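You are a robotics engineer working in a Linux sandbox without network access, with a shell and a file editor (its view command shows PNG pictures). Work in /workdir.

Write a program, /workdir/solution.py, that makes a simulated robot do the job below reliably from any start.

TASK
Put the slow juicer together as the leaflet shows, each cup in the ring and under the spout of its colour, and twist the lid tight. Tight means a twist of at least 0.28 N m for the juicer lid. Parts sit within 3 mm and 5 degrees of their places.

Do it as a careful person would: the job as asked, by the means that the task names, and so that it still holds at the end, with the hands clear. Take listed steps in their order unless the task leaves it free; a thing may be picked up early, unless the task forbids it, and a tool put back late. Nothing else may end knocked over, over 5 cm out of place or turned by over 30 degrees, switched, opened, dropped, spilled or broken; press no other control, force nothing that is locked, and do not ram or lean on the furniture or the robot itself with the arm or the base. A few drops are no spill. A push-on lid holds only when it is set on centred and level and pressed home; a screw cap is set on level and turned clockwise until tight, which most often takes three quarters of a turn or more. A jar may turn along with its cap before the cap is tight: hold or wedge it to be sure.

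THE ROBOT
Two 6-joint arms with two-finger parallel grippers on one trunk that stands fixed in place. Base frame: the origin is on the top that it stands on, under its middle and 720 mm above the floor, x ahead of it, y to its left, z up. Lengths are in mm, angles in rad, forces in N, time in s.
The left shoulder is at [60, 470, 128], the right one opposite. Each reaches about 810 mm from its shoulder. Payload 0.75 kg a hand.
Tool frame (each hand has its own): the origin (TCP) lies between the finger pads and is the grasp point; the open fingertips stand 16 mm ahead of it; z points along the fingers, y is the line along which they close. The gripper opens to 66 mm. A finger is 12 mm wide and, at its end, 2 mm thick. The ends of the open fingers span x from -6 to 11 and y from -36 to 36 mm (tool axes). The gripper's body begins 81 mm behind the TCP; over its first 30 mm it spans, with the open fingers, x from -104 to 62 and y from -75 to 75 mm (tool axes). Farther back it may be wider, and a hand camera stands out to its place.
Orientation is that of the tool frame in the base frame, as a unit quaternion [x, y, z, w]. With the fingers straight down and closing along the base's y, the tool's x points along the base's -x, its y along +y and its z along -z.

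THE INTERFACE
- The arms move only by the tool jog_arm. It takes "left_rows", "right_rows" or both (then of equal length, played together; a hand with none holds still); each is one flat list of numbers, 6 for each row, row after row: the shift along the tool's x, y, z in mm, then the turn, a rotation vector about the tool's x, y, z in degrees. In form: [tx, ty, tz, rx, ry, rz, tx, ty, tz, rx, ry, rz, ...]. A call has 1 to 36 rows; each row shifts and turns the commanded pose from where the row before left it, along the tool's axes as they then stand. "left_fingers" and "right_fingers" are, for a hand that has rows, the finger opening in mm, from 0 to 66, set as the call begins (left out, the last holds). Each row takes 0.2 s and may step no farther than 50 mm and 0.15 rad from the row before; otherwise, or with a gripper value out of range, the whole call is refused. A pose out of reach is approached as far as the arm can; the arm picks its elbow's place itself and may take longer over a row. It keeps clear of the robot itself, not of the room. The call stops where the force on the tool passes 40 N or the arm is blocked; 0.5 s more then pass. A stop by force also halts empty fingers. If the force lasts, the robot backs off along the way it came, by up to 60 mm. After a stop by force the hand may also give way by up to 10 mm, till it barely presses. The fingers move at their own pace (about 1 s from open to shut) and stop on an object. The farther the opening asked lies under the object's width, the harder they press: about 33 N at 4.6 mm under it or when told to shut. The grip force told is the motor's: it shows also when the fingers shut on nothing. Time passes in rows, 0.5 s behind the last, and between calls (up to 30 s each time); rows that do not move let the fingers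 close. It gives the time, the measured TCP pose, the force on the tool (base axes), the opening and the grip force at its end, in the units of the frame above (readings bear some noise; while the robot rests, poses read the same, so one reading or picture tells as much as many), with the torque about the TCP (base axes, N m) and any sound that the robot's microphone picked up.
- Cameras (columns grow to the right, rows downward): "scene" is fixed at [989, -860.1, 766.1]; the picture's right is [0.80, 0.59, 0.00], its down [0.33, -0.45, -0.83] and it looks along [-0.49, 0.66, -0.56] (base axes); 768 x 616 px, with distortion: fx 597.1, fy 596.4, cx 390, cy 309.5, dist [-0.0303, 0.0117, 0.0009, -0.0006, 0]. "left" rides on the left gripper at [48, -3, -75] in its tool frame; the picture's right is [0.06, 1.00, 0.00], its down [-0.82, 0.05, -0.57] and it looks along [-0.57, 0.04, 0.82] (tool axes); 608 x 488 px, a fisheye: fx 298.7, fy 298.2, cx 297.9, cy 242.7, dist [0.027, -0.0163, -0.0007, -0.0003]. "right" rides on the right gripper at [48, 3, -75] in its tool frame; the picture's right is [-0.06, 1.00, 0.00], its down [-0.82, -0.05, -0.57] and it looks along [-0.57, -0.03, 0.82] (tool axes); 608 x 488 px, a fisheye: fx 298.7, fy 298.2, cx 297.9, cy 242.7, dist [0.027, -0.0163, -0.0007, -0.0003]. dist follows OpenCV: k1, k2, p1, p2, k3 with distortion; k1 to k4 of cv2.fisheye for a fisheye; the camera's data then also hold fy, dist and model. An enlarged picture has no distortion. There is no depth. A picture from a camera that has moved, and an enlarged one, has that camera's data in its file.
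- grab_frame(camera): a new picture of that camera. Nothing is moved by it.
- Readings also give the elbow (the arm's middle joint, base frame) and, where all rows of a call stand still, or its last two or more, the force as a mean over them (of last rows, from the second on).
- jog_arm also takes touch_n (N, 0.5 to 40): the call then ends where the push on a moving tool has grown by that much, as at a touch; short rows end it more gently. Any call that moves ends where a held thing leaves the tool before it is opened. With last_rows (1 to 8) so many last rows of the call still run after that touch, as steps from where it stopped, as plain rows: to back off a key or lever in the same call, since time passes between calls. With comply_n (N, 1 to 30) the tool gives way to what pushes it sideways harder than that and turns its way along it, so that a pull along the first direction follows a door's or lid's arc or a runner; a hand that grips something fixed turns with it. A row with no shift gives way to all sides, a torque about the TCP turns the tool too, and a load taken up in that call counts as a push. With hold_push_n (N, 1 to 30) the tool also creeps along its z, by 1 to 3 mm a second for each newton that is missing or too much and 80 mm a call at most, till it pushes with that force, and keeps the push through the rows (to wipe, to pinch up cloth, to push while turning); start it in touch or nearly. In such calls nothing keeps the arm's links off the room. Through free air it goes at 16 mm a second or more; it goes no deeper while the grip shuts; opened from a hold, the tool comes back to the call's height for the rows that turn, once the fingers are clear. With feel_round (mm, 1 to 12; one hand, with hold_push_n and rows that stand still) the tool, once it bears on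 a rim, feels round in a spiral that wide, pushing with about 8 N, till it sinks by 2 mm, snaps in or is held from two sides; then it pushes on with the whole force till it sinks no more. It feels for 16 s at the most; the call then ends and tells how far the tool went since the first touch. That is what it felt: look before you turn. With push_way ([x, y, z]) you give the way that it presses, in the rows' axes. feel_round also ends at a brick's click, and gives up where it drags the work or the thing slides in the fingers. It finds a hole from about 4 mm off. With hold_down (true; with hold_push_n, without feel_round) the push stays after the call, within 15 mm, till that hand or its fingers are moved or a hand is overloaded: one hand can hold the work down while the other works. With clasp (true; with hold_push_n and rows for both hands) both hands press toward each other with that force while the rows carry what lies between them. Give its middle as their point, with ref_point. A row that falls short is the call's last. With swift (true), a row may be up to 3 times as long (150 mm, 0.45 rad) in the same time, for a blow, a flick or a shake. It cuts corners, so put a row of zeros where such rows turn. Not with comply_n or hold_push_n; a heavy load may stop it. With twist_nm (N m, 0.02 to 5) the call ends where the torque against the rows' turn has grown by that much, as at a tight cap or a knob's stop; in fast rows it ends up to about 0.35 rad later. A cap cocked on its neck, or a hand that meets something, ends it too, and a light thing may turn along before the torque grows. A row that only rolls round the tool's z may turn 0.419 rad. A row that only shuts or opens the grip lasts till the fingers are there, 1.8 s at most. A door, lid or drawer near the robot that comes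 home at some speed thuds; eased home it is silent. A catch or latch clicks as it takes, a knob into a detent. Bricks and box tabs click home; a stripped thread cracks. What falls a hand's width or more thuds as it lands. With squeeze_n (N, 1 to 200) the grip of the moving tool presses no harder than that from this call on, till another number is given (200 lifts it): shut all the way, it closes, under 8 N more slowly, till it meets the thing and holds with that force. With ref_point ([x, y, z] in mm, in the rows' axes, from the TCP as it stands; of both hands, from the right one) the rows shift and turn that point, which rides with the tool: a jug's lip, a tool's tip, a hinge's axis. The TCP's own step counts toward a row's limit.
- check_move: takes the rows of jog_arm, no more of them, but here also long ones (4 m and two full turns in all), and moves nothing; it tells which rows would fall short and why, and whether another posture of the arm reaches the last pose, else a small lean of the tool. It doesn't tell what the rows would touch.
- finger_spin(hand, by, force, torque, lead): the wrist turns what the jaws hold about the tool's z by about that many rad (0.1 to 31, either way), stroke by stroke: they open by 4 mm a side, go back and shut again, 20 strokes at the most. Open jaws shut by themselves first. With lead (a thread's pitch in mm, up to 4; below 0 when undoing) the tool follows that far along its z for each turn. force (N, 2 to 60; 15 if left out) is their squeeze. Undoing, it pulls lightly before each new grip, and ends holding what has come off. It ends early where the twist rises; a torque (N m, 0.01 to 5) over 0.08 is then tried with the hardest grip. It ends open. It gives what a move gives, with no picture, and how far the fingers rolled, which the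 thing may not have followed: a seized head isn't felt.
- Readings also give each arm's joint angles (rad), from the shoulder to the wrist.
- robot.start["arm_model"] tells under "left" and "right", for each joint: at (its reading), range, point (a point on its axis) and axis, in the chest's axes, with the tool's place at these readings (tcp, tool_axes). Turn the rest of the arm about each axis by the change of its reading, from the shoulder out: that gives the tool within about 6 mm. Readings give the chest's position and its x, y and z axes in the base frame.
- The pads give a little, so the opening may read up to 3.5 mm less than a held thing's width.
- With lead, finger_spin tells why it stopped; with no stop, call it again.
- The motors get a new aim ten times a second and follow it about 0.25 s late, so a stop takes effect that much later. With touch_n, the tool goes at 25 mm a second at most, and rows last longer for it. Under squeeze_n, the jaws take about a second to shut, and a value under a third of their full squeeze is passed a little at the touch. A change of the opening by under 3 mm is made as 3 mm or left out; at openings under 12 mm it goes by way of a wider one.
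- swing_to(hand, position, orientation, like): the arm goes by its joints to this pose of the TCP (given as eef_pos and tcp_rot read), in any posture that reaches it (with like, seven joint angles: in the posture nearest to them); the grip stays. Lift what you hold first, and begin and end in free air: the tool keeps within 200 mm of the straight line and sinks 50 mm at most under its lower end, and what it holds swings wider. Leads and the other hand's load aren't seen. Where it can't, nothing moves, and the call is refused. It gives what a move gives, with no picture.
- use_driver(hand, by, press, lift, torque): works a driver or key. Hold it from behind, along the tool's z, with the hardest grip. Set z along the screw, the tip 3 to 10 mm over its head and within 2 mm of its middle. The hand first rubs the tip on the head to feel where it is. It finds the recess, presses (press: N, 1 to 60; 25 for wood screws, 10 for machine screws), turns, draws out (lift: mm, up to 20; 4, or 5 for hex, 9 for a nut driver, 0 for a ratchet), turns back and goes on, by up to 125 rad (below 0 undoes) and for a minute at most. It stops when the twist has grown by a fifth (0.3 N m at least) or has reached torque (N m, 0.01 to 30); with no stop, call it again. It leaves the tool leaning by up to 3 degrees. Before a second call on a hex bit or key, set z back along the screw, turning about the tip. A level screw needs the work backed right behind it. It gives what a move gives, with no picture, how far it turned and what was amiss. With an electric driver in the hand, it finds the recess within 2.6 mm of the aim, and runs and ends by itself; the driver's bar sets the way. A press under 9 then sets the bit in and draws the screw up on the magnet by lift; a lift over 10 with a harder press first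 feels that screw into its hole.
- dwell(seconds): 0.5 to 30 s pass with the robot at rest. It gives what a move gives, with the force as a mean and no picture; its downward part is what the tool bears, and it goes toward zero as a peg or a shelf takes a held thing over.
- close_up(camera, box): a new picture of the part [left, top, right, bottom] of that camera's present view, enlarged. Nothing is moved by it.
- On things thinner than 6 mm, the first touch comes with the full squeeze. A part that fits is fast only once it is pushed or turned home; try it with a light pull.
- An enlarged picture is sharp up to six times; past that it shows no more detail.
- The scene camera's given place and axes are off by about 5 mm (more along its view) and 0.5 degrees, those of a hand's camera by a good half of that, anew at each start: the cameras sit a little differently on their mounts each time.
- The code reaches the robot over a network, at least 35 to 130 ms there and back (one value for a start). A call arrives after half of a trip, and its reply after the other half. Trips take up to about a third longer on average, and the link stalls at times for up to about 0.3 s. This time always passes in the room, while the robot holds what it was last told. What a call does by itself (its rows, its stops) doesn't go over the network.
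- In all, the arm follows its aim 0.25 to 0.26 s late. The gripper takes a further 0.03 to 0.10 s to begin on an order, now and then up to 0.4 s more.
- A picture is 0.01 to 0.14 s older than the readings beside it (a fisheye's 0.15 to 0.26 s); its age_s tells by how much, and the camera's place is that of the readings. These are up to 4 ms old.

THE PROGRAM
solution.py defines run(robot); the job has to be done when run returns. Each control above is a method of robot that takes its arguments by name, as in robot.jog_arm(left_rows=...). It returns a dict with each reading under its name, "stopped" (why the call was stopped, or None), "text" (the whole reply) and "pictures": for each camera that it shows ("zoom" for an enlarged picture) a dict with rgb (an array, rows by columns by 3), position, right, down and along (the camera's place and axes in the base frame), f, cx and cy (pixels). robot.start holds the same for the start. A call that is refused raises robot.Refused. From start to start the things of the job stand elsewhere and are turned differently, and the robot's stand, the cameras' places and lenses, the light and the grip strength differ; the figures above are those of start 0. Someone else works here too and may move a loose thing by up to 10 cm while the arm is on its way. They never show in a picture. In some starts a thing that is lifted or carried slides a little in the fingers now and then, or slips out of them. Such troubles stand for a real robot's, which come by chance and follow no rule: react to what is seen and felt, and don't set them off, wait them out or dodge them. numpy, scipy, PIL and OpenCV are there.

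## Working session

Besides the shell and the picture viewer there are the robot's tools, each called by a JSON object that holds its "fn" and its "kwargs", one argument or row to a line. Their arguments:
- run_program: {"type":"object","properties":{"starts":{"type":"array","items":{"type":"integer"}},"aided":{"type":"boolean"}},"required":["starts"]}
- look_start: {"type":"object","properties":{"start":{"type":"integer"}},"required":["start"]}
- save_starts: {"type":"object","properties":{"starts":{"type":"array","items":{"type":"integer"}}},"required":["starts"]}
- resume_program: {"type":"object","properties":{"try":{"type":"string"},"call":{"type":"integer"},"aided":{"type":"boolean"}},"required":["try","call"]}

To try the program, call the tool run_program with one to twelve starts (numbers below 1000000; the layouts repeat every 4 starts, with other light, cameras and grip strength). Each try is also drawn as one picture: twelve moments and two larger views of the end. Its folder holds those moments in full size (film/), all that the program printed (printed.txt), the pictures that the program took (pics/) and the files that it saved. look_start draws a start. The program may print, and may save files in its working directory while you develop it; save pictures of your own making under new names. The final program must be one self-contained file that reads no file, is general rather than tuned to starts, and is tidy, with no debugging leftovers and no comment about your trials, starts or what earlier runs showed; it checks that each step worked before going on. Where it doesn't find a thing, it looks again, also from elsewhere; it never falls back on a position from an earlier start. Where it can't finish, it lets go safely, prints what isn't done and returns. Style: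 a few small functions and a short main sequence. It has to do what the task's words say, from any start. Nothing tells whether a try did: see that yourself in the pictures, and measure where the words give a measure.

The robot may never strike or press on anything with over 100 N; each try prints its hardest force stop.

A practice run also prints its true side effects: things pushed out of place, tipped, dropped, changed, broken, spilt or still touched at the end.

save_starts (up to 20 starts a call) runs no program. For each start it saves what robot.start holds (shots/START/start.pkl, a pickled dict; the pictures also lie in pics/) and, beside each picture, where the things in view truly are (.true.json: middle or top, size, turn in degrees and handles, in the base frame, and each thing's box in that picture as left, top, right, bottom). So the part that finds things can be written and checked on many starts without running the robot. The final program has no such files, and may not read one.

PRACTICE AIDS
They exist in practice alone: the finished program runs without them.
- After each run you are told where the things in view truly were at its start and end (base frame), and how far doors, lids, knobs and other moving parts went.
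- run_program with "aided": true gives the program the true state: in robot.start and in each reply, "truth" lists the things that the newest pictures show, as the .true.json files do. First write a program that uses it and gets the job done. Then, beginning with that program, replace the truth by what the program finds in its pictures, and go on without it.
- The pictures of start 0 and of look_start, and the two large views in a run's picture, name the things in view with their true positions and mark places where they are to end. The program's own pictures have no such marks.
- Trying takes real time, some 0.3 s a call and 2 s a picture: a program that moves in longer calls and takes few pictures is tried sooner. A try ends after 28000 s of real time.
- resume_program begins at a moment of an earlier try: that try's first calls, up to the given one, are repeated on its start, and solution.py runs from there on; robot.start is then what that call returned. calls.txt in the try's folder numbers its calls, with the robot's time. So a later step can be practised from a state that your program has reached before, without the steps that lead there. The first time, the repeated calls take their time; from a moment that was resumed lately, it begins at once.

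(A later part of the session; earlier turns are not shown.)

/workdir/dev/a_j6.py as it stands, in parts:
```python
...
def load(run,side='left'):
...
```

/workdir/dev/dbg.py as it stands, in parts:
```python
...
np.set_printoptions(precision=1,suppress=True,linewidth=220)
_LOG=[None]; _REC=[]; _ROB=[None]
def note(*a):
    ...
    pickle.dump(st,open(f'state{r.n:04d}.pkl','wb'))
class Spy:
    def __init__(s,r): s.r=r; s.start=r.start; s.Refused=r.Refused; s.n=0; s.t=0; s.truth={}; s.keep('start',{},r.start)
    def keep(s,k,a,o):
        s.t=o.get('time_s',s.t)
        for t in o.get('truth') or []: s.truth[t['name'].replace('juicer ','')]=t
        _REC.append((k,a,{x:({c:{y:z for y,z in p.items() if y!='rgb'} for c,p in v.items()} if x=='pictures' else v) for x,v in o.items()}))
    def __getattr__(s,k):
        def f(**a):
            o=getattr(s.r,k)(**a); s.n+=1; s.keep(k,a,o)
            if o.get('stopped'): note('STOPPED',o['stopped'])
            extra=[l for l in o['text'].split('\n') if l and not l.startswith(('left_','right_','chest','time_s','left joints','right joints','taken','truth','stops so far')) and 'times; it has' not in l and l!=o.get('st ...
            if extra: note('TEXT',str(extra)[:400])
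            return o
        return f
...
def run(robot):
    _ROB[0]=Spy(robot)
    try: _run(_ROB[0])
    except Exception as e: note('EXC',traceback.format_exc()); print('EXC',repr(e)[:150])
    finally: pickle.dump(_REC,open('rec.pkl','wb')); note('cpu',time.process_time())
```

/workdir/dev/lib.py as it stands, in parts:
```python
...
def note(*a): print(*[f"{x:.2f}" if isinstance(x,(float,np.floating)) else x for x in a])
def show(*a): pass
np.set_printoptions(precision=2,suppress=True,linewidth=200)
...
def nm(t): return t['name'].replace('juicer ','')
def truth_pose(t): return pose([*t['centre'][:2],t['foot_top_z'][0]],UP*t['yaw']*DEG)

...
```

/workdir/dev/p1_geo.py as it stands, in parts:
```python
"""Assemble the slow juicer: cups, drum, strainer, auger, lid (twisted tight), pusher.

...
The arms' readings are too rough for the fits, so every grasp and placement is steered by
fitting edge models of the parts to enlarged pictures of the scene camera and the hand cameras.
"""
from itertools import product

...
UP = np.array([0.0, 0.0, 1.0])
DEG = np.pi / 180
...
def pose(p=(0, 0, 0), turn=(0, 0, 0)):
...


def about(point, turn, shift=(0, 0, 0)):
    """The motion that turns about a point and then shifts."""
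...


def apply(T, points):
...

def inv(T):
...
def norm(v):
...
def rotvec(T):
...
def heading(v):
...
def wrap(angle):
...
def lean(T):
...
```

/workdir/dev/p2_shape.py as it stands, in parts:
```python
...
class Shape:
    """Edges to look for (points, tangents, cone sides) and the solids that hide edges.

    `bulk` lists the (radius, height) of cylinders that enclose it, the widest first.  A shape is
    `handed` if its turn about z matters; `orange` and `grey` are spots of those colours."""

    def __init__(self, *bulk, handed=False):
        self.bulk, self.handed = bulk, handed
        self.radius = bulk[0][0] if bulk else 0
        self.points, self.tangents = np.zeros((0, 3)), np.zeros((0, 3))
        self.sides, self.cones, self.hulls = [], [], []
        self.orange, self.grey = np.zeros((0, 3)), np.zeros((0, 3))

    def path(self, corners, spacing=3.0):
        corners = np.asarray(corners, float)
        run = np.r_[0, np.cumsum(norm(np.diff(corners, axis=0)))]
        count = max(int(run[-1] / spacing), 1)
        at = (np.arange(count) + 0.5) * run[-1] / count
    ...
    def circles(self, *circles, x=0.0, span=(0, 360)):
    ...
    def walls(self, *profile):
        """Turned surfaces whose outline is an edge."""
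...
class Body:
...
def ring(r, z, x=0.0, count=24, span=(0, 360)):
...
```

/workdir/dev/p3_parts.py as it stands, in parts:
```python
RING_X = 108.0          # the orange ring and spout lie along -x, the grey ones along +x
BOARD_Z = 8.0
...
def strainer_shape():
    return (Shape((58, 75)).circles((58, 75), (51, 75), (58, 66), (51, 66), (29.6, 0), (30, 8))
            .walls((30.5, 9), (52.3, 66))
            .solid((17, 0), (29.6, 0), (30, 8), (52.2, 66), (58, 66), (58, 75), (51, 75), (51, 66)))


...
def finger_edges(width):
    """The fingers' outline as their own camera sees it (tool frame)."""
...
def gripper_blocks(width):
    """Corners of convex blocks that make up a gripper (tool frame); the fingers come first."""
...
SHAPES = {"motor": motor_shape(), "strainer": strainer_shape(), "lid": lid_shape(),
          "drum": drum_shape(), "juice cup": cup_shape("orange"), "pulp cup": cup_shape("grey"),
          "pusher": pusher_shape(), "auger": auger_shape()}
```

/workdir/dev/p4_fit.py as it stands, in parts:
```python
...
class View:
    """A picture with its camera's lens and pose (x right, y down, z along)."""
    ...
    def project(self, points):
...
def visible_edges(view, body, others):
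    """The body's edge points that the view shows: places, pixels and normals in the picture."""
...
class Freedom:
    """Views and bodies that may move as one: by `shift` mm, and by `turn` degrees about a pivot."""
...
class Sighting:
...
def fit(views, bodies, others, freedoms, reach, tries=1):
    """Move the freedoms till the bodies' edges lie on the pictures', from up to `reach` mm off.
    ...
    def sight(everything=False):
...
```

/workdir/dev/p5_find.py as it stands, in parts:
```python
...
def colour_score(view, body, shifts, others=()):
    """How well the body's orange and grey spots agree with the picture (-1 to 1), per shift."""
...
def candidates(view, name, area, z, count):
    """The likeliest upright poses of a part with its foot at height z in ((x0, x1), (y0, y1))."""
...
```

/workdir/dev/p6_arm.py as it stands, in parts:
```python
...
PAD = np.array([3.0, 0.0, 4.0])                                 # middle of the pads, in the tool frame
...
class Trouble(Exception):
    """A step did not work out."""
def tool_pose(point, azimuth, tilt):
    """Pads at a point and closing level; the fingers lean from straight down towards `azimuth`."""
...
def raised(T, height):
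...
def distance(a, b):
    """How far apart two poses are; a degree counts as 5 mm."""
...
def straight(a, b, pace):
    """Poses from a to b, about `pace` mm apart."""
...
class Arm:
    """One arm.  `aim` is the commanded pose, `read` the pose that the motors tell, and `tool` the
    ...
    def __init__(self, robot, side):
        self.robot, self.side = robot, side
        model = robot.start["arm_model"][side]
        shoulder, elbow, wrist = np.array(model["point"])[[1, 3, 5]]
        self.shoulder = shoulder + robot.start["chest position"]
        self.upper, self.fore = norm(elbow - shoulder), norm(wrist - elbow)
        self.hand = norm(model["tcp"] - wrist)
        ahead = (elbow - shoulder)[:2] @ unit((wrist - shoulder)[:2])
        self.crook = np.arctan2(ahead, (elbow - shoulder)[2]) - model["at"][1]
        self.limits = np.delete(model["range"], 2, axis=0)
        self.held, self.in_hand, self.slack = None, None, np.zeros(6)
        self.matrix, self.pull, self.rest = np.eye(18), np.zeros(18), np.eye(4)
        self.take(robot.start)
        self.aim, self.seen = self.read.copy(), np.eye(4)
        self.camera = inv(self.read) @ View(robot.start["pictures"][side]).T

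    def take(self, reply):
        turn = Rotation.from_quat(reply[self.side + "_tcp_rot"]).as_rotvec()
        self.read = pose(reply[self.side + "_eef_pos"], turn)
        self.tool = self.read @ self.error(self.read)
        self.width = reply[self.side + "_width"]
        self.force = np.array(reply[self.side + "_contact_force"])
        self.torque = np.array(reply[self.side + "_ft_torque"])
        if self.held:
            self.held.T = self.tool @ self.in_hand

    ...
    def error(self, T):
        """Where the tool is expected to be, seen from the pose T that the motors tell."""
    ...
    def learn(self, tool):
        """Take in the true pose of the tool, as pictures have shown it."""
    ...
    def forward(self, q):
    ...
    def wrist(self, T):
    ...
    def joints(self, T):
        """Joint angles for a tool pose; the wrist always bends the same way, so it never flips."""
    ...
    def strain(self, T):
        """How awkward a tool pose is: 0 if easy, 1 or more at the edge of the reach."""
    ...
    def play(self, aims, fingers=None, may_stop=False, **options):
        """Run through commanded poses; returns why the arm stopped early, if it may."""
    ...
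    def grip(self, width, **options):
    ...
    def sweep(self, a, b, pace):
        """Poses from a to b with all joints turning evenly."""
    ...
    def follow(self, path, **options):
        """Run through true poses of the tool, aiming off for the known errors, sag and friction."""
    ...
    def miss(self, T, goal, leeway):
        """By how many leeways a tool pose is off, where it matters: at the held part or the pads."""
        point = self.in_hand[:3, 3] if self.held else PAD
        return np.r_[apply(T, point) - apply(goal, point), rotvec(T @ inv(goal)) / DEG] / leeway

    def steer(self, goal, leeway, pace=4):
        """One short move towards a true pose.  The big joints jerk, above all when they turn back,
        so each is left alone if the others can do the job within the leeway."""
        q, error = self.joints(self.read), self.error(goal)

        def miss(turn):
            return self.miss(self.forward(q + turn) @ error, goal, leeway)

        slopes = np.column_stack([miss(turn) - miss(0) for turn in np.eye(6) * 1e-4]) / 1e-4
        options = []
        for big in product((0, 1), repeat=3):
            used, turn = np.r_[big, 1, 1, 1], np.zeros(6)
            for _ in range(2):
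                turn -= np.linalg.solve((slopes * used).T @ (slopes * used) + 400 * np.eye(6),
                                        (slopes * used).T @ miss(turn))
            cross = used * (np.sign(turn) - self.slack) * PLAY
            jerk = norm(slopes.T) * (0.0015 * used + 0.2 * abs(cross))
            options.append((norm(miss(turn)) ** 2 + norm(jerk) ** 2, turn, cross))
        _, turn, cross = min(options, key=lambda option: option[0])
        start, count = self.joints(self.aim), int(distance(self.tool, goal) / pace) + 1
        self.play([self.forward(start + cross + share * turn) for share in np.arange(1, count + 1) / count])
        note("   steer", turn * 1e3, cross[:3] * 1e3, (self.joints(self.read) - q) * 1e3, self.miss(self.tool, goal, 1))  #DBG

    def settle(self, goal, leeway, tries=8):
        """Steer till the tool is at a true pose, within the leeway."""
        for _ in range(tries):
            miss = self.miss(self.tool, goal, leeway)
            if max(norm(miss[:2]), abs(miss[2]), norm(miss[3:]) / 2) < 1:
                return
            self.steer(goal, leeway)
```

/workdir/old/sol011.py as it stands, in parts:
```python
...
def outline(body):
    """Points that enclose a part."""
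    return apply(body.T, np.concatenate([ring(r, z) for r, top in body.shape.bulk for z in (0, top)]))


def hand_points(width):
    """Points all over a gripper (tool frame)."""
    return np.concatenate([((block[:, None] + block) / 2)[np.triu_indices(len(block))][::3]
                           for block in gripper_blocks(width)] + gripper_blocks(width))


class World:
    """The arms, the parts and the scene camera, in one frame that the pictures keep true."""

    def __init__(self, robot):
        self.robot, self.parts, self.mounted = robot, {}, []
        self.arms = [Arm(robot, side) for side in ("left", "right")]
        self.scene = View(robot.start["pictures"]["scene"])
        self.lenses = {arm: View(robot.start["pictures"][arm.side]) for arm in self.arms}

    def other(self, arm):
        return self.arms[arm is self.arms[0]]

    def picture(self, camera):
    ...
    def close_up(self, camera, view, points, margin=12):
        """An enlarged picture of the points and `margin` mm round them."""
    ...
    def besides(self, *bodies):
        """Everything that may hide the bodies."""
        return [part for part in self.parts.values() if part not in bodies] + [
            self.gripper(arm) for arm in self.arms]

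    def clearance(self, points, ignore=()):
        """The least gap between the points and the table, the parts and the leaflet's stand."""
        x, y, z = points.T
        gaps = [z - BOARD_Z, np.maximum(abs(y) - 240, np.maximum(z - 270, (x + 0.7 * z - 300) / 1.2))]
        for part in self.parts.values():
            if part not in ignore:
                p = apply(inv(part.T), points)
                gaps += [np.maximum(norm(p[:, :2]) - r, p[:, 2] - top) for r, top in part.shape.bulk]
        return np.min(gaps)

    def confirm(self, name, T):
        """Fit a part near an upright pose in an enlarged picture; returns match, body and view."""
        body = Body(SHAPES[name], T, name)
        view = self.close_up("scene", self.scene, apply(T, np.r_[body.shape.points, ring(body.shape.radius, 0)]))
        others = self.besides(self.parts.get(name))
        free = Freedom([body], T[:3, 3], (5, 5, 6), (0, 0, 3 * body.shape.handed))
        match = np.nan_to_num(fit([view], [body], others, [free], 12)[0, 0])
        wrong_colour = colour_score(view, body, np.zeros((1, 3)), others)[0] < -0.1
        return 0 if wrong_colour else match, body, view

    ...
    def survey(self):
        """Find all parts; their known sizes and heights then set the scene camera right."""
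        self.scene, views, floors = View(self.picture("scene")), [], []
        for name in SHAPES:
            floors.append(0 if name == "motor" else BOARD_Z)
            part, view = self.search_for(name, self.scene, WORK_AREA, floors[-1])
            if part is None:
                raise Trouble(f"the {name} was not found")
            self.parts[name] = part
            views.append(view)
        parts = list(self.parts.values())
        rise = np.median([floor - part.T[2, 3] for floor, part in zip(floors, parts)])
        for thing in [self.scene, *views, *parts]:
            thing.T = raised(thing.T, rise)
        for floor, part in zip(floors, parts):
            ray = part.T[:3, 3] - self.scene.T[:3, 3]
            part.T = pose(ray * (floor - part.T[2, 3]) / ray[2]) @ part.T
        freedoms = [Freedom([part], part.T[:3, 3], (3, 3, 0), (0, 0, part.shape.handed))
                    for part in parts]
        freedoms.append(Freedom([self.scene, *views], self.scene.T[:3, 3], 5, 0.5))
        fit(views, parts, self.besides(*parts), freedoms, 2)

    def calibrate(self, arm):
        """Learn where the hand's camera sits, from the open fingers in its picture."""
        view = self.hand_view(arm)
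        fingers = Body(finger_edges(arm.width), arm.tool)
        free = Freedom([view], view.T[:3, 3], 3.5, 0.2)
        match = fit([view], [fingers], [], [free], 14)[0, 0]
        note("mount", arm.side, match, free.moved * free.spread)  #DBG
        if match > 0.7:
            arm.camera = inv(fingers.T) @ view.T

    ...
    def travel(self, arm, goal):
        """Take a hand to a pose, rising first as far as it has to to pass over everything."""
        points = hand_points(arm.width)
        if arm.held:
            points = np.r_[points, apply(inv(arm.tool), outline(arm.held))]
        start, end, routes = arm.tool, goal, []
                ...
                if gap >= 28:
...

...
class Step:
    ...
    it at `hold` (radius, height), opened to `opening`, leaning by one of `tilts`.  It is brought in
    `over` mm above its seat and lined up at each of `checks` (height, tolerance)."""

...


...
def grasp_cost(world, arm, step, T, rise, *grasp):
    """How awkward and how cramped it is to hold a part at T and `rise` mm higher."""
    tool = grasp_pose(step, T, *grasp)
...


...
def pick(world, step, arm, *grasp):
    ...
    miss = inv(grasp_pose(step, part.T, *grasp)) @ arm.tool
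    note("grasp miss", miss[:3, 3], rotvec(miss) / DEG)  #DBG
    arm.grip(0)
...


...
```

```bash
cd /workdir; cp -r dev old/dev014; python3 - <<'E'
s=open('dev/p6_arm.py').read()
s=s.replace('''        self.held, self.in_hand, self.slack = None, None, np.zeros(6)
''','''        self.held, self.in_hand, self.slack = None, None, np.zeros(6)
''')
s=s.replace('''        self.camera = inv(self.read) @ View(robot.start["pictures"][side]).T

    def take(self, reply):
        turn = Rotation.from_quat(reply[self.side + "_tcp_rot"]).as_rotvec()
        self.read = pose(reply[self.side + "_eef_pos"], turn)
        self.tool = self.read @ self.error(self.read)
        self.width = reply[self.side + "_width"]
        self.force = np.array(reply[self.side + "_contact_force"])
        self.torque = np.array(reply[self.side + "_ft_torque"])
        if self.held:
''','''        self.mount = self.camera = inv(self.read) @ View(robot.start["pictures"][side]).T

    def take(self, reply):
        self.width = reply[self.side + "_width"]
        self.force = np.array(reply[self.side + "_contact_force"])  #DBG
        self.torque = np.array(reply[self.side + "_ft_torque"])
        turn = Rotation.from_quat(reply[self.side + "_tcp_rot"]).as_rotvec()
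        self.stand_at(pose(reply[self.side + "_eef_pos"], turn))

    def stand_at(self, read):
        self.read, self.tool = read, read @ self.error(read)
        if self.held:
''')
s=s.replace('''        point = self.in_hand[:3, 3] if self.held else PAD
''','''        point = apply(self.in_hand, self.held.shape.fit_height * UP) if self.held else PAD
''')
s=s.replace('''    def settle(self, goal, leeway, tries=8):
        """Steer till the tool is at a true pose, within the leeway."""
        for _ in range(tries):
            miss = self.miss(self.tool, goal, leeway)
            if max(norm(miss[:2]), abs(miss[2]), norm(miss[3:]) / 2) < 1:
                return
            self.steer(goal, leeway)
''','''    def is_at(self, goal, leeway):
        miss = self.miss(self.tool, goal, leeway)
        return max(norm(miss[:2]), abs(miss[2]), norm(miss[3:]) / 2) < 1

    def go(self, goal, leeway, pace=6):
        """Go straight to a true pose and steer till the tool is there, within the leeway."""
        if distance(self.tool, goal) > 20:
            self.follow(straight(self.tool, goal, pace))
        for _ in range(5):
            if not self.is_at(goal, leeway):
                self.steer(goal, leeway)
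''')
s=s.replace('note("   steer", turn * 1e3, cross[:3] * 1e3, (self.joints(self.read) - q) * 1e3, self.miss(self.tool, goal, 1))','note("      steer", turn * 1e3, cross[:3] * 1e3, self.miss(self.tool, goal, 1), self.force)')
open('dev/p6_arm.py','w').write(s)
s=open('dev/p2_shape.py').read()
s=s.replace('''    `handed` if its turn about z matters; `orange` and `grey` are spots of those colours."""

    def __init__(self, *bulk, handed=False):
        self.bulk, self.handed = bulk, handed
        self.radius = bulk[0][0] if bulk else 0
''','''    `handed` if its turn about z matters; `orange` and `grey` are spots of those colours.  The edge
    that has to fit into the part below lies at `fit_height`."""

    def __init__(self, *bulk, handed=False, fit_height=0):
        self.bulk, self.handed, self.fit_height = bulk, handed, fit_height
        self.radius, self.height = (bulk[0][0], bulk[-1][1]) if bulk else (0, 0)
''')
open('dev/p2_shape.py','w').write(s)
s=open('dev/p3_parts.py').read()
s=s.replace('''    return (Shape((58, 75)).circles((58, 75), (51, 75), (58, 66), (51, 66), (29.6, 0), (30, 8))
            .walls((30.5, 9), (52.3, 66))''','''    return (Shape((58, 75), fit_height=66)
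            .circles((58, 75), (51, 75), (58, 66), (51, 66), (29.6, 0), (30, 8)).walls((30.5, 9), (52.3, 66))''')
open('dev/p3_parts.py','w').write(s)
E
cat > dev/p7_world.py <<'E'
# ---------------------------------------------------------------- keeping track of the room

WORK_AREA = ((230, 730), (-640, 640))
GOOD = 0.6                                                      # a match that bears a fit out


def outline(body):
    """Points that enclose a part."""
    rings = [ring(r, z) for r, top in body.shape.bulk for z in (0, top)]
    return apply(body.T, np.concatenate([*rings, body.shape.points[::6]]))


def hand_points(width):
    """Points all over a gripper (tool frame)."""
    return np.concatenate([((block[:, None] + block) / 2)[np.triu_indices(len(block))][::3]
                           for block in gripper_blocks(width)] + gripper_blocks(width))


def best(matches, axis=None):
    """The best of the matches, leaving out what was not in sight."""
    return np.fmax.reduce(matches, axis=axis)


class World:
    """The arms, the parts and the scene camera, in one frame that the pictures keep true.

    Where a camera is to be named, an arm stands for its hand's camera and None for the scene's."""

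    def __init__(self, robot):
        self.robot, self.parts, self.stack = robot, {}, []
        self.arms = [Arm(robot, side) for side in ("left", "right")]
        self.lenses = {arm: View(robot.start["pictures"][arm.side]) for arm in self.arms}
        self.scene = self.lenses[None] = View(robot.start["pictures"]["scene"])

    def other(self, arm):
        return self.arms[arm is self.arms[0]]

    def view(self, arm, points=None):
        """A new picture: all that a camera sees, or the points enlarged."""
        name, lens = arm.side if arm else "scene", self.lenses[arm]
        if points is None:
            view = View(self.robot.grab_frame(camera=name)["pictures"][name])
        else:
            lens.T = arm.tool @ arm.camera if arm else lens.T
            pixels = lens.project(points)
            low, high = pixels.min(0), pixels.max(0)
            spare = 15 * lens.focal[0] / norm(points.mean(0) - lens.T[:3, 3])
            half = lens.size * np.clip((((high - low) / 2 + spare) / lens.size).max(), 1 / 12, 0.499)
            middle = np.clip((low + high) / 2, half, lens.size - half)
            corners = [int(value) for value in (*(middle - half), *(middle + half))]
            view = View(self.robot.close_up(camera=name, box=corners)["pictures"]["zoom"])
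        if arm:
            arm.stand_at(view.T @ inv(arm.mount))
        view.T = arm.tool @ arm.camera if arm else lens.T
        return view

    def gripper(self, arm):
        shape = Shape()
        for corners in gripper_blocks(arm.width):
            shape.block(corners)
        return Body(shape, arm.tool)

    def besides(self, *bodies):
        return [part for part in self.parts.values() if part not in bodies]

    def hiding(self, *bodies):
        """Everything that may hide the bodies."""
        return self.besides(*bodies) + [self.gripper(arm) for arm in self.arms]

    def calibrate(self, arm):
        """Learn where the hand's camera sits, from the open fingers in its picture."""
        view = self.view(arm)
        fingers = Body(finger_edges(arm.width), arm.tool)
        free = Freedom([view], view.T[:3, 3], 3.5, 0.2)
        match = fit([view], [fingers], [], [free], 14, 2)[0, 0]
        note("mount", arm.side, match, free.moved * free.spread)  #DBG
        if match > GOOD:
            arm.camera = inv(fingers.T) @ view.T

    def look(self, views, bodies, loose=()):
        """Fit the hands' poses to the views (a dict by camera), and with them those of the `loose`
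        groups: (members, pivot, mm, degrees).  Tells whether the first body was borne out; if not,
        nothing is changed."""
        hands = {arm: self.gripper(arm) for arm in self.arms}
        others, pictures = self.besides(*bodies) + list(hands.values()), list(views.values())
        riders = {arm: [views[arm], hands[arm], *filter(None, [arm.held])] for arm in views if arm}
        before = {thing: thing.T for thing in [*pictures, *bodies, *others]}
        for wide in (1, 2):
            rides = [Freedom(members, apply(arm.tool, -40 * UP), wide * arm.doubt, wide * arm.doubt / 3)
                     for arm, members in riders.items()]
            for ride in rides:
                if ride.spread[0] > 1.2:
                    fit(pictures, bodies, others, [ride], min(7 * ride.spread[0], 60), 2 * wide - 1)
            if wide > 1 and loose:
                members, pivot, shift, turn = loose[0]
                fit(pictures, bodies, others, [Freedom(members, pivot, 4 * shift, 4 * turn)], 35, 3)
            freedoms = [Freedom(*group) for group in loose]
            match = fit(pictures, bodies, others, rides + freedoms, 7)
            good = best(match[:, 0]) > GOOD and not (best(match, 1) < GOOD - 0.1).any()
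            show(self, views, bodies, others, match, rides, freedoms, good)  #DBG
            if good:
                for arm in riders:
                    arm.learn(hands[arm].T)
                    arm.in_hand = inv(arm.tool) @ arm.held.T if arm.held else None
                return True
            for thing, T in before.items():
                thing.T = T
        return False

    def take_bearings(self, arm):
        """Learn where a hand is from all the parts that its camera sees."""
        view, parts = self.view(arm), self.besides(self.other(arm).held)
        parts.sort(key=lambda part: -len(visible_edges(view, part, self.hiding())[0]))
        return self.look({arm: view}, parts)

    def confirm(self, name, T, arm=None):
        """Fit a part near an upright pose in an enlarged picture; returns match, body and view."""
        body = Body(SHAPES[name], T, name)
        view, others = self.view(arm, outline(body)), self.hiding(self.parts.get(name))
        free = Freedom([body], T[:3, 3], (5, 5, 6), (0, 0, 3 * body.shape.handed))
        match = np.nan_to_num(fit([view], [body], others, [free], 12)[0, 0])
        wrong_colour = colour_score(view, body, np.zeros((1, 3)), others)[0] < -0.1
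        show(self, {arm: view}, [body], others, np.array([[match]]), [], [], not wrong_colour)  #DBG
        return 0 if wrong_colour else match, body, view

    def search_for(self, name, view, arm=None):
        """The part and its enlarged picture, from the best place in a view that bears it out."""
        found = (GOOD - 0.05, None, None)
        for T in candidates(view, name, WORK_AREA, floor(name), 6):
            if all(norm((T - other.T)[:2, 3]) > SHAPES[name].radius + other.shape.radius - 15
                   for other in self.besides(self.parts.get(name))):
                found = max(found, self.confirm(name, T, arm), key=lambda option: option[0])
            if found[0] > GOOD + 0.08:
                break
        return found[1:]

    def survey(self):
        """Find the parts; their known sizes and heights then set the scene camera right."""
        whole, views = self.view(None), []
        for name in SHAPES:
            part, view = self.search_for(name, whole)
            if part:
                self.parts[name] = part
                views.append(view)
        parts = list(self.parts.values())
        if len(parts) < 3:
            raise Trouble("the parts were not found")
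        rise = np.median([floor(part.name) - part.T[2, 3] for part in parts])
        for thing in [self.scene, *views, *parts]:
            thing.T = raised(thing.T, rise)
        for part in parts:
            part.T = grounded(part, self.scene)
        freedoms = [Freedom([part], part.T[:3, 3], (3, 3, 0), (0, 0, part.shape.handed)) for part in parts]
        freedoms.append(Freedom([self.scene, *views], self.scene.T[:3, 3], 5, 0.5))
        fit(views, parts, self.hiding(*parts), freedoms, 2)

    def find(self, name):
        """Look for a part all over the table: from the scene camera, then from each hand."""
        for arm in self.arms:
            if not arm.held:
                self.park(arm)
        part, view = self.search_for(name, self.view(None))
        for offset in ((0, 0, 0), (60, 0, 90), (-20, -150, 60)):
            for arm in self.arms:
                if not part and not arm.held:
                    self.park(arm, offset)
                    self.take_bearings(arm)
                    part, view = self.search_for(name, self.view(arm), arm)
        if not part:
            raise Trouble(f"the {name} was not found")
        self.parts.setdefault(name, part).T = grounded(part, view)

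    def review(self, name):
        """See that a standing part is still where it was; if not, find it again."""
        part = self.parts.get(name)
        match, seen, view = self.confirm(name, part.T) if part else (0, None, None)
        if match < GOOD:
            self.find(name)
        elif distance(part.T, grounded(seen, view)) > 6:
            part.T = grounded(seen, view)

    def clearance(self, points, ignore=()):
        """The least gap between the points and the table, the parts and the leaflet's stand."""
        x, y, z = points.T
        gaps = [z - BOARD_Z, np.maximum(abs(y) - 240, np.maximum(z - 270, (x + 0.7 * z - 300) / 1.2))]
        for part in self.besides(*ignore):
            p = apply(inv(part.T), points)
            gaps += [np.maximum(norm(p[:, :2]) - r, p[:, 2] - top) for r, top in part.shape.bulk]
        return np.min(gaps)

    def travel(self, arm, goal):
        """Take a hand to a pose, rising first as far as it has to to pass over everything."""
        points, routes = hand_points(arm.width), []
        if arm.held:
            points = np.r_[points, apply(inv(arm.tool), outline(arm.held))]
        if distance(arm.tool, goal) < 25:
            return
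        for level in np.arange(0, 200, 20) + min(arm.tool[2, 3], goal[2, 3]):
            a, b = (raised(T, max(0, level - T[2, 3])) for T in (arm.tool, goal))
            if arm.strain(a) < 9 and arm.strain(b) < 2.5 or not routes:
                gap = min(self.clearance(apply(T, points), [arm.held]) for T in [a, *arm.sweep(a, b, 30)])
                routes.append((min(gap, 28), -level, a, b))
                if gap >= 28:
                    break
        gap, _, a, b = max(routes, key=lambda route: route[:2])
        note("travel", arm.side, "gap", gap, "up", a[2, 3] - arm.tool[2, 3], b[2, 3] - goal[2, 3], "q", arm.joints(goal), arm.strain(goal))  #DBG
        pace, near = 18 if arm.held else 28, arm.forward(0.25 * arm.joints(a) + 0.75 * arm.joints(b))
        arm.follow(straight(arm.tool, a, pace) + arm.sweep(a, near, pace))
        arm.follow(arm.sweep(arm.tool, b, pace) + straight(b, goal, pace))
        note("  arrived", arm.miss(arm.tool, goal, 1))  #DBG

    def park(self, arm, offset=(0, 0, 0)):
        """Put a hand out of the way, looking at the table; the offset's y counts outwards."""
        shift = np.array([250, 0, 200]) + np.multiply(offset, [1, np.sign(arm.shoulder[1]), 1])
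        self.travel(arm, tool_pose(arm.shoulder + shift, heading(shift), 10 * DEG))


def floor(name):
    return 0 if name == "motor" else BOARD_Z


def grounded(part, view):
    """The part's pose, moved along the view's ray till it stands on its floor."""
    ray = part.T[:3, 3] - view.T[:3, 3]
    return pose(ray * (floor(part.name) - part.T[2, 3]) / ray[2]) @ part.T


E
cat > dev/p8_job.py <<'E'
# ---------------------------------------------------------------- the job

ROUGH = np.array([2.5, 2.5, 4, 1.5, 1.5, 1.5])                  # leeways: mm and degrees
FINE = np.array([1.0, 1.0, 2, 0.7, 0.7, 0.5])


@dataclass
class Step:
    """How a part goes on.  Heights are those of the part over its seat."""
    name: str
    base: str               # the part that it sits on
    seat: tuple             # where, in that one's frame
    hold: tuple             # radius and height at which the pads take it
    width: float            # how wide it is there
    opening: float
    tilts: tuple            # how far the hand may lean (degrees), the best first
    heights: tuple          # where it is lined up; it is brought in at the first
    gate: float             # where its tightest fit begins
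    deep: float             # below this it is in and may be let go
    stop: float = 0         # it is lowered no farther than this
    dip: float = 0          # it enters with one edge first, leaning by this many degrees ...
    bias: float = 0         # ... and shifted by this much away from that edge
    feel: float = 0         # it is turned through this many degrees till it takes


STEPS = [
    Step("juice cup", "motor", (-RING_X, 0, 11.3), (0, 70), 54, 66, (30, 40, 50), (45, 15), 6, 3),
    Step("pulp cup", "motor", (RING_X, 0, 11.3), (0, 70), 54, 66, (30, 40, 50), (45, 15), 6, 3),
    Step("drum", "motor", (0, 0, 124.1), (60.4, 74), 3, 28, (45, 52, 60), (80, 58, 18), 9.6, 2.5),
    Step("strainer", "drum", (0, 0, 4), (54.5, 80), 7, 26, (55, 62), (110, 92, 25), 15, 12.5,
         stop=10.5, dip=3, bias=1.5),
    Step("auger", "motor", (0, 0, 139), (0, 78), 17, 50, (45, 50, 55), (100, 82, 43), 33, 6, feel=60),
    Step("lid", "drum", (0, 0, 78), (0, 64), 47, 66, (60, 70), (52, 16), 7, 3, dip=2, bias=-1.5),
    Step("pusher", "lid", (0, 0, 32), (0, 78), 30, 60, (65, 72, 80), (85, 62), 53, 35, dip=4, bias=1.2),
]


@dataclass
class Grasp:
    """The hand points towards `azimuth`, leaning by `tilt`; it takes a rim on its left (`side` 1)
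    or its right (-1)."""
    step: Step
    azimuth: float
    tilt: float
    side: int

    def ahead(self):
        return np.array([np.cos(self.azimuth), np.sin(self.azimuth), 0])

    def across(self):
        return self.side * np.cross(UP, self.ahead())

    def on(self, T, back=0):
        """The tool's pose on a part at T, or `back` mm away from it on the way in or out."""
        radius, height = self.step.hold
        tool = tool_pose(apply(T, height * UP) + radius * self.across(), self.azimuth, self.tilt)
        return pose(back * (0.7 * UP - 0.3 * self.ahead() if radius else -tool[:3, 2])) @ tool

    def turned(self, angle):
        return replace(self, azimuth=self.azimuth + angle)


def seat_pose(world, step, height=0):
    base = world.parts[step.base].T
    return pose(apply(base, step.seat) + height * UP, heading(base[:, 0]) * UP)


def off_seat(world, step):
    """How a part lies against its seat: mm sideways, mm up, degrees of lean or of wrong turn."""
    part = world.parts[step.name]
    T = inv(seat_pose(world, step)) @ part.T
    angle = norm(rotvec(T)) if part.shape.handed else lean(T)
    return norm(apply(T, part.shape.fit_height * UP)[:2]), T[2, 3], angle / DEG


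def grasp_cost(world, arm, grasp, T, rise):
    """How awkward and how cramped it is to hold a part at T and `rise` mm higher."""
    tools = [grasp.on(T), grasp.on(T, 70)]
    points = np.concatenate([apply(tool, hand_points(grasp.step.opening)) for tool in tools])
    gap = world.clearance(points, [world.parts[grasp.step.name], *world.stack[1:]])
    skew = wrap(grasp.azimuth - heading(T[:3, 3] - arm.shoulder))
    return (arm.strain(tools[0]) + arm.strain(raised(tools[0], rise))
            + max(0, 2 - gap / 12) ** 2 + 0.3 * skew ** 2)


def plan(world, step):
    """The arm for a step, with its best grasps where the part stands and where it goes."""
    part, seat, options = world.parts[step.name], seat_pose(world, step), []
    arm = min(world.arms, key=lambda arm: norm(part.T[:3, 3] - arm.shoulder))
    picks, puts = (heading(T[:3, 3] - arm.shoulder) + np.arange(-70, 71, 10) * DEG for T in (part.T, seat))
    if part.shape.handed:
        puts = picks + wrap(heading(seat[:, 0]) - heading(part.T[:, 0]))
    for tilt, side in product(np.array(step.tilts) * DEG, (1, -1) if step.hold[0] else (1,)):
        takes, gives = ([Grasp(step, azimuth, tilt, side) for azimuth in ways] for ways in (picks, puts))
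        costs = np.add.outer([grasp_cost(world, arm, g, part.T, 100) for g in takes],
                             [max(grasp_cost(world, arm, g.turned(turn * DEG), seat, step.heights[0])
                                  for turn in {0, -step.feel}) for g in gives])
        costs += 0.2 * np.subtract.outer([arm.joints(g.on(part.T))[3] for g in takes],
                                         [arm.joints(g.on(seat))[3] for g in gives]) ** 2
        costs += 1e6 * part.shape.handed * (1 - np.eye(len(picks)))
        i, j = np.unravel_index(costs.argmin(), costs.shape)
        options.append((costs[i, j] + 0.5 * tilt, takes[i], gives[j]))
    cost, take, give = min(options, key=lambda option: option[0])
    note("PLAN", step.name, cost, arm.side, take.azimuth / DEG, give.azimuth / DEG, take.tilt / DEG, take.side)  #DBG
    return arm, take, give


def look_at_part(world, arm, part):
    """Measure a hand and the part that it is about to take, or has just taken, against each other."""
    views = {None: world.view(None, outline(part)), arm: world.view(arm)}
    tilt = 1.0 * (part.T[2, 3] > 2 * BOARD_Z)
    loose = ([part], apply(arm.tool, PAD), 2, 3) if arm.held else (
        [part], part.T[:3, 3], np.array([2, 2, 1]), np.array([tilt, tilt, part.shape.handed]))
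    if not world.look(views, [part, *world.besides(part)], [loose, ([views[None]], part.T[:3, 3], 1, 0)]):
        raise Trouble(f"the {part.name} is not where it should be")


def look_at_seat(world, arm, step):
    """Measure a part against what it goes on, in all the cameras that can see it."""
    part, helper, stack = world.parts[step.name], world.other(arm), world.stack
    around = np.r_[outline(part), outline(Body(part.shape, seat_pose(world, step, -25)))]
    views = {None: world.view(None, around)}
    if not step.seat[0]:
        views[helper] = world.view(helper, around)
    views[arm] = world.view(arm)
    loose = [([part], apply(arm.tool, PAD) if arm.held else part.T[:3, 3], 1.2, 1.5),
             ([views[None]], part.T[:3, 3], 1, 0)]
    if stack[1:]:
        loose.append((stack[1:], stack[1].T[:3, 3], np.array([0.4, 0.4, 0.1]), 0.15))
    seen = world.look(views, [part, *(p for p in world.besides(part) if is_near(p, stack[0]))], loose)
    note("  OFF", step.name, np.array(off_seat(world, step)), (part.T - seat_pose(world, step))[:2, 3])  #DBG
    return seen


def is_near(a, b):
    return norm((a.T - b.T)[:2, 3]) < 150


def close_in(world, arm, grasp):
    """Bring the open hand round its part, stage by stage under the cameras."""
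    part = world.parts[grasp.step.name]
    for back, leeway in ((65, ROUGH), (0, 1.5 * FINE), (0, 1.5 * FINE), (0, 1.5 * FINE)):
        look_at_part(world, arm, part)
        if not back and arm.is_at(grasp.on(part.T), 2 * FINE):
            return
        arm.go(grasp.on(part.T, back), leeway)


def pick(world, arm, grasp):
    step, part = grasp.step, world.parts[grasp.step.name]
    arm.grip(step.opening)
    world.travel(arm, raised(grasp.on(part.T, 65), 45))
    close_in(world, arm, grasp)
    note("grasp miss", arm.miss(arm.tool, grasp.on(part.T), 1))  #DBG
    arm.grip(0)
    note("width", arm.width)  #DBG
    if not -2 < (arm.width - step.width) / (1 + step.width / 25) < 3:
        raise Trouble(f"the fingers missed the {part.name}")
    arm.held, arm.in_hand = part, inv(arm.tool) @ part.T
    arm.follow(straight(arm.tool, raised(arm.tool, 30), 5))
    look_at_part(world, arm, part)


def watch(world, arm):
    """Put a free hand where its camera has a clear view of the top of the motor."""
    grasp = Grasp(STEPS[-1], heading(world.stack[0].T[:3, 3] - arm.shoulder), 50 * DEG, 1)
    place = apply(world.stack[0].T, 320 * UP) - 175 * grasp.ahead()
    arm.grip(66)
    world.travel(arm, tool_pose(place, grasp.azimuth, grasp.tilt))
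    if arm.doubt > 2:
        world.take_bearings(arm)


def over_seat(world, arm, grasp, height):
    """The tool's pose that holds its part `height` mm over the seat.

    A tight part comes leaning and a little aside, so that its low edge enters freely and guides
    the rest; it is centred and then set level as it passes its gate."""
    step, seat = grasp.step, seat_pose(world, grasp.step, height)
    tool = seat @ inv(arm.in_hand)
    turn = 0 if arm.held.shape.handed else grasp.azimuth - heading(tool[:, 2])
    dip = np.interp(height - step.gate, (-6, -2), (0, step.dip * DEG))
    bias = np.interp(height - step.gate, (-1, 2), (0, step.bias))
    return (about(apply(seat, arm.held.shape.fit_height * UP), dip * grasp.side * grasp.ahead(),
                  bias * grasp.across()) @ about(seat[:3, 3], turn * UP) @ tool)


def leeway_for(part, leeway):
    return leeway * [1, 1, 1, 1, 1, 1 if part.shape.handed else 6]


def line_up(world, arm, grasp, height):
    """Bring the held part to a height over its seat and see that it is there."""
    leeway = leeway_for(arm.held, FINE if height == grasp.step.heights[-1] else ROUGH / 1.5)
    for _ in range(3):
        arm.go(over_seat(world, arm, grasp, height), leeway)
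        if arm.doubt > 1.2 and not look_at_seat(world, arm, grasp.step):
            raise Trouble(f"the {grasp.step.name} was lost from sight")
        if arm.is_at(over_seat(world, arm, grasp, height), 1.3 * leeway):
            return


def lower(world, arm, grasp):
    """Let the held part down in small steps.  Where it bears on something, it is pressed only
    lightly, looked at and eased about.  Tells whether it went in."""
    step, leeway = grasp.step, leeway_for(arm.held, FINE * [1, 1, 0.5, 1, 1, 1])
    pressed, stalls = 0, 0
    for _ in range(70):
        height, stalled = off_seat(world, step)[1], pressed > 7
        note("   lower", height, pressed)  #DBG
        if stalled or height < step.stop:
            if not look_at_seat(world, arm, step):
                return False
            height, stalls = off_seat(world, step)[1], stalls + 1
            if height < step.deep and (height < step.stop + 3 or stalls > 2):
                return True
            if stalls > 4 + step.feel / 5:
                return False
            pressed -= 1
        drop = 0 if stalled else 2.5 if abs(height - step.gate) < 9 or height < 8 else 6
        goal, before = over_seat(world, arm, grasp, height - drop), arm.tool[2, 3]
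        if stalled and step.feel and height > step.gate - 10:
            grasp = grasp.turned(-5 * DEG)
        elif stalled and stalls > 1:
            way = np.array([np.cos(2.4 * stalls), np.sin(2.4 * stalls), 0])
            goal = about(arm.held.T[:3, 3], (-1) ** stalls * DEG * UP, 1.2 * way) @ goal
        arm.steer(goal, leeway)
        sunk = before - arm.tool[2, 3]
        pressed = max(0, pressed + drop - sunk) * (0.5 if sunk > 1.5 else 1)
    return False


def let_go(world, arm, grasp):
    """Take the push off, open the fingers and back away the way they came."""
    part = world.parts[grasp.step.name]
    arm.play(straight(arm.aim, raised(arm.aim, 5), 3))
    arm.held = None
    arm.grip(grasp.step.opening)
    grasp = replace(grasp, azimuth=heading(arm.tool[:, 2]))
    away = (grasp.on(part.T, 70) - grasp.on(part.T))[:3, 3]
    arm.follow(straight(arm.tool, pose(away) @ arm.tool, 7))


def is_seated(world, arm, step):
    """Look whether a part that was let go sits in its place."""
    part = world.parts[step.name]
    left_at = part.T
    for T in (seat_pose(world, step), left_at):
        part.T = T
        if look_at_seat(world, arm, step):
            return (np.abs(off_seat(world, step)) < (2.9, 3, 2.5)).all()
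    return False


def place(world, arm, grasp):
    step = grasp.step
    outward = pose(world.stack[0].T[:3, 0] * np.sign(step.seat[0]) * 20)
    world.travel(arm, outward @ over_seat(world, arm, grasp, step.heights[0]))
    if not look_at_seat(world, arm, step):
        raise Trouble(f"the {step.name} was lost from sight")
    arm.go(over_seat(world, arm, grasp, step.heights[0] - 8), ROUGH)
    for height in step.heights[1:-1]:
        line_up(world, arm, grasp, height)
    for _ in range(3):
        line_up(world, arm, grasp, step.heights[-1])
        checkpoint(world, "lined up " + step.name, arm=arm.side, grasp=vars(grasp) | {"step": step.name})  #DBG
        if lower(world, arm, grasp):
            return let_go(world, arm, grasp)
        arm.follow(straight(arm.tool, raised(arm.tool, step.heights[-1] + 12 - off_seat(world, step)[1]), 5))
    raise Trouble(f"the {step.name} did not go in")


def mount(world, step):
    checkpoint(world, step.name)  #DBG
    world.review(step.name)
    arm, take, give = plan(world, step)
    if not step.seat[0]:
        watch(world, world.other(arm))
    pick(world, arm, take)
    place(world, arm, give)
    if not is_seated(world, arm, step):
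        raise Trouble(f"the {step.name} does not sit in its place")
    if not step.seat[0]:
        world.stack.append(world.parts[step.name])


def get_ready(world):
    for arm in world.arms:
        world.park(arm)
        world.calibrate(arm)
    world.survey()
    for arm in world.arms:
        world.take_bearings(arm)
    for name in SHAPES:
        if name not in world.parts:
            world.find(name)
    world.stack.append(world.parts["motor"])


E
cat > dev/m1.py <<'E'
def run(robot):
    world = World(robot)
    get_ready(world)
    for step in STEPS[:6]:
        mount(world, step)
    checkpoint(world, "twist")  #DBG
    mount(world, STEPS[6])
    for arm in world.arms:
        world.park(arm)
E
sed -i 's/^from itertools import product/from dataclasses import dataclass, replace\nfrom itertools import product/' dev/p1_geo.py
python3 - <<'E'
s=open('/workdir/dev/dbg.py').read()
a=s.index('def show('); b=s.index('class Spy')
s=s[:a]+'''def show(world,views,bodies,others,match,rides,freedoms,good):
    r=_ROB[0]; ims=[]
    for v in views.values():
        im=cv2.cvtColor(v.rgb,cv2.COLOR_RGB2BGR); k=512/im.shape[0]; im=cv2.resize(im,None,fx=k,fy=k,interpolation=cv2.INTER_AREA)[:512]
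        for i,b in enumerate(bodies):
            for p in (visible_edges(v,b,list(bodies)+list(others))[1]+.5)*k-.5: cv2.circle(im,(int(p[0]*16),int(p[1]*16)),14,(255,0,255) if i==0 else (0,255,0),-1,cv2.LINE_AA,4)
        ims.append(im)
    cv2.putText(ims[0],str(r.n),(5,25),0,0.9,(0,255,255),2)
    name=f'look{r.n:04d}'
    while os.path.exists(name+'.jpg'): name+='b'
    cv2.imwrite(name+'.jpg',np.hstack(ims),[1,88])
    b=bodies[0]; t=r.truth.get(b.name); m=r.truth.get('motor')
    pc=lambda x:'--' if np.isnan(x) else f'{x*99:.0f}'
    note(' look' if good else ' BADLOOK',b.name,'|'.join((a.side[0] if a else 's')+':'+pc(row[0])+'/'+','.join(pc(x) for x in row[1:] if not np.isnan(x)) for a,row in zip(views,match)),
         *[np.round([norm((f.moved*f.spread)[:3]),norm((f.moved*f.spread)[3:])/DEG],1) for f in [*rides,*freedoms]],
         *(['est',np.r_[apply(b.T,[0,0,b.shape.height/2])[:2]-world.parts['motor'].T[:2,3],b.T[2,3],lean(b.T)/DEG],'TRUE',np.r_[np.subtract(t['centre'][:2],m['centre'][:2]),t['foot_top_z'][0],t.get('tilt',0)]] if t and m and 'motor' in world.parts else []))
def snapshot(world):
    return dict(parts={n:p.T for n,p in world.parts.items()},stack=[p.name for p in world.stack],scene=world.scene.T,
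            arms=[{k:v for k,v in vars(a).items() if k not in('robot','held')}|{'held':a.held and a.held.name} for a in world.arms])
def checkpoint(world,tag,**more):
    r=_ROB[0]; note('CHECKPOINT',tag,r.n)
    pickle.dump(snapshot(world)|more,open(f'state{r.n:04d}.pkl','wb'))
_look=World.look
def look(world,views,bodies,loose=()):
    r=_ROB[0]; keys=list(views.values())
    _LOOKS.append(snapshot(world)|dict(n=r.n,bodies=[b.name for b in bodies],loose=[([keys.index(m) if m in keys else m.name for m in g[0]],*g[1:]) for g in loose],
        views={a and a.side:dict(T=v.T,focal=v.focal,middle=v.middle,model=v.model,dist=v.dist,n=v.n) for a,v in views.items()},truth=dict(r.truth)))
    return _look(world,views,bodies,loose)
World.look=look
_view=World.view
def view(world,*a):
    v=_view(world,*a); v.n=_ROB[0].n; return v
World.view=view
def restore(robot,blob):
    import base64,zlib
    start,st=pickle.loads(zlib.decompress(base64.b64decode(blob)))
    for p in start['pictures'].values(): p['rgb']=np.zeros(p['rgb'],np.uint8)
    robot.start=start; robot.n=st['n']; world=World(robot)
    world.parts={n:Body(SHAPES[n],T,n) for n,T in st['parts'].items()}; world.stack=[world.parts[n] for n in st['stack']]; world.scene.T=st['scene']
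    for a,d in zip(world.arms,st['arms']): vars(a).update(d); a.held=world.parts.get(d['held'])
    return world,st
'''+s[b:]
s=s.replace('_LOG=[None];','_LOOKS=[]; _LOG=[None];').replace("pickle.dump(_REC,open('rec.pkl','wb'));","pickle.dump(_REC,open('rec.pkl','wb')); pickle.dump(_LOOKS,open('looks.pkl','wb'));")
open('/workdir/dev/dbg.py','w').write(s)
E
cat > dev/t_plan.py <<'E'
exec(open('/workdir/dev/lib.py').read())
np.set_printoptions(precision=2)
def note(*a): pass
for s in range(4):
    class R: start=pickle.load(open(f'shots/{s}/start.pkl','rb'))
    w=World(R)
    tr=json.load(open(glob.glob(f'shots/{s}/pics/*scene.true.json')[0])); tr=tr if isinstance(tr,list) else tr.get('things',tr)
    for t in tr:
        if nm(t) in SHAPES: w.parts[nm(t)]=Body(SHAPES[nm(t)],truth_pose(t),nm(t))
    w.stack.append(w.parts['motor'])
    for st in STEPS:
        t=time.time(); arm,take,give=plan(w,st); p=w.parts[st.name]; seat=seat_pose(w,st)
        A,B=take.on(p.T),give.on(seat)
        gap=lambda T:w.clearance(apply(T,hand_points(st.opening)),[p,*w.stack[1:]])
        print(f'{s} {st.name:10s} {grasp_cost(w,arm,take,p.T,100):.2f} {grasp_cost(w,arm,give,seat,st.heights[0]):.2f} {arm.side[0]} az {take.azimuth/DEG:.0f}>{give.azimuth/DEG:.0f} tilt {take.tilt/DEG:.0f} side {take.side} gaps {gap(A):.0f} {gap(B):.0f} span {norm(arm.wrist(raised(B,st.heights[0]))):.0f}',arm.joints(A)[3:5],arm.joints(B)[3:5],f'{arm.strain(raised(take.on(p.T,65),45)):.1f} {time.time()-t:.1f}s')
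        p.T=seat
        if not st.seat[0]: w.stack.append(p)
E
python3 dev/t_plan.py
```

```text
0 juice cup  0.00 0.14 r az 7>67 tilt 30 side 1 gaps 23 21 span 465 [0.   0.52] [0.46 0.74] 0.0 0.1s
0 pulp cup   0.01 0.08 l az -23>-75 tilt 30 side 1 gaps 35 25 span 529 [-0.2   0.57] [-0.39  0.87] 0.0 0.1s
0 drum       0.08 0.03 r az 51>50 tilt 45 side -1 gaps 61 32 span 543 [1.14 0.69] [0.27 0.67] 0.0 0.2s
0 strainer   0.08 0.98 l az -57>-62 tilt 62 side 1 gaps 48 29 span 580 [-1.49  0.71] [-0.73  0.46] 0.0 0.1s
0 auger      0.08 0.14 r az 52>76 tilt 55 side 1 gaps 65 31 span 547 [1.46 0.59] [0.87 0.77] 0.0 0.1s
0 lid        0.17 0.20 l az -65>-72 tilt 70 side 1 gaps 41 82 span 554 [-1.75  1.08] [-1.04  0.53] 0.0 0.1s
0 pusher     0.15 0.59 l az -80>-72 tilt 80 side 1 gaps 36 97 span 569 [-1.89  1.17] [-1.36  0.5 ] 0.0 0.1s
1 juice cup  0.00 0.08 r az 6>68 tilt 30 side 1 gaps 33 24 span 463 [-0.    0.57] [0.46 0.74] 0.0 0.1s
1 pulp cup   0.01 0.10 l az -21>-74 tilt 30 side 1 gaps 31 22 span 529 [-0.21  0.55] [-0.39  0.87] 0.0 0.1s
1 drum       0.15 0.00 r az 56>45 tilt 45 side -1 gaps 61 32 span 539 [1.06 0.82] [0.13 0.63] 0.0 0.2s
1 strainer   0.57 0.26 l az 4>-32 tilt 62 side 1 gaps 16 29 span 553 [1.9 0.6] [0.87 0.43] 0.0 0.1s
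1 auger      0.08 0.17 r az 50>76 tilt 55 side 1 gaps 65 31 span 549 [1.43 0.59] [0.86 0.77] 0.0 0.1s
1 lid        0.24 0.14 l az -69>-72 tilt 70 side 1 gaps 41 82 span 550 [-1.51  1.21] [-1.05  0.53] 0.0 0.1s
1 pusher     0.24 0.47 l az -89>-72 tilt 80 side 1 gaps 36 97 span 566 [-1.65  1.32] [-1.38  0.5 ] 0.0 0.1s
2 juice cup  0.00 0.09 r az 8>59 tilt 30 side 1 gaps 26 21 span 488 [-0.    0.54] [0.32 0.71] 0.0 0.1s
2 pulp cup   0.01 0.27 l az -18>-80 tilt 30 side 1 gaps 30 23 span 551 [-0.21  0.55] [-0.45  1.01] 0.0 0.1s
2 drum       0.23 0.07 r az 70>58 tilt 60 side -1 gaps 59 31 span 547 [1.3  1.08] [0.83 0.49] 0.0 0.2s
2 strainer   0.08 0.77 l az -54>-58 tilt 62 side 1 gaps 37 29 span 574 [-1.57  0.73] [-0.76  0.45] 0.0 0.1s
2 auger      0.08 1.23 r az 52>76 tilt 55 side 1 gaps 65 31 span 584 [1.43 0.59] [0.79 0.83] 0.0 0.1s
2 lid        0.24 0.11 l az -66>-68 tilt 70 side 1 gaps 41 82 span 548 [-1.5   1.21] [-1.06  0.53] 0.0 0.1s
2 pusher     0.26 0.42 l az -86>-68 tilt 80 side 1 gaps 36 97 span 564 [-1.64  1.33] [-1.38  0.5 ] 0.0 0.1s
3 juice cup  0.00 0.10 r az 7>68 tilt 30 side 1 gaps 24 22 span 466 [0.   0.54] [0.46 0.75] 0.0 0.1s
3 pulp cup   0.01 0.08 l az -22>-75 tilt 30 side 1 gaps 29 24 span 527 [-0.2   0.58] [-0.39  0.86] 0.0 0.1s
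3 drum       0.08 0.02 r az 50>48 tilt 45 side -1 gaps 61 32 span 543 [1.13 0.68] [0.21 0.65] 0.0 0.2s
3 strainer   0.51 0.26 l az -68>-72 tilt 62 side -1 gaps 17 29 span 553 [-1.64  0.77] [-0.87  0.43] 0.0 0.1s
3 auger      0.08 0.17 r az 51>76 tilt 55 side 1 gaps 65 31 span 549 [1.43 0.59] [0.86 0.77] 0.0 0.1s
3 lid        0.23 0.13 l az -67>-72 tilt 70 side 1 gaps 41 82 span 550 [-1.53  1.19] [-1.05  0.53] 0.0 0.1s
3 pusher     0.25 0.47 l az -87>-72 tilt 80 side 1 gaps 36 97 span 566 [-1.64  1.33] [-1.38  0.5 ] 0.0 0.1s
```

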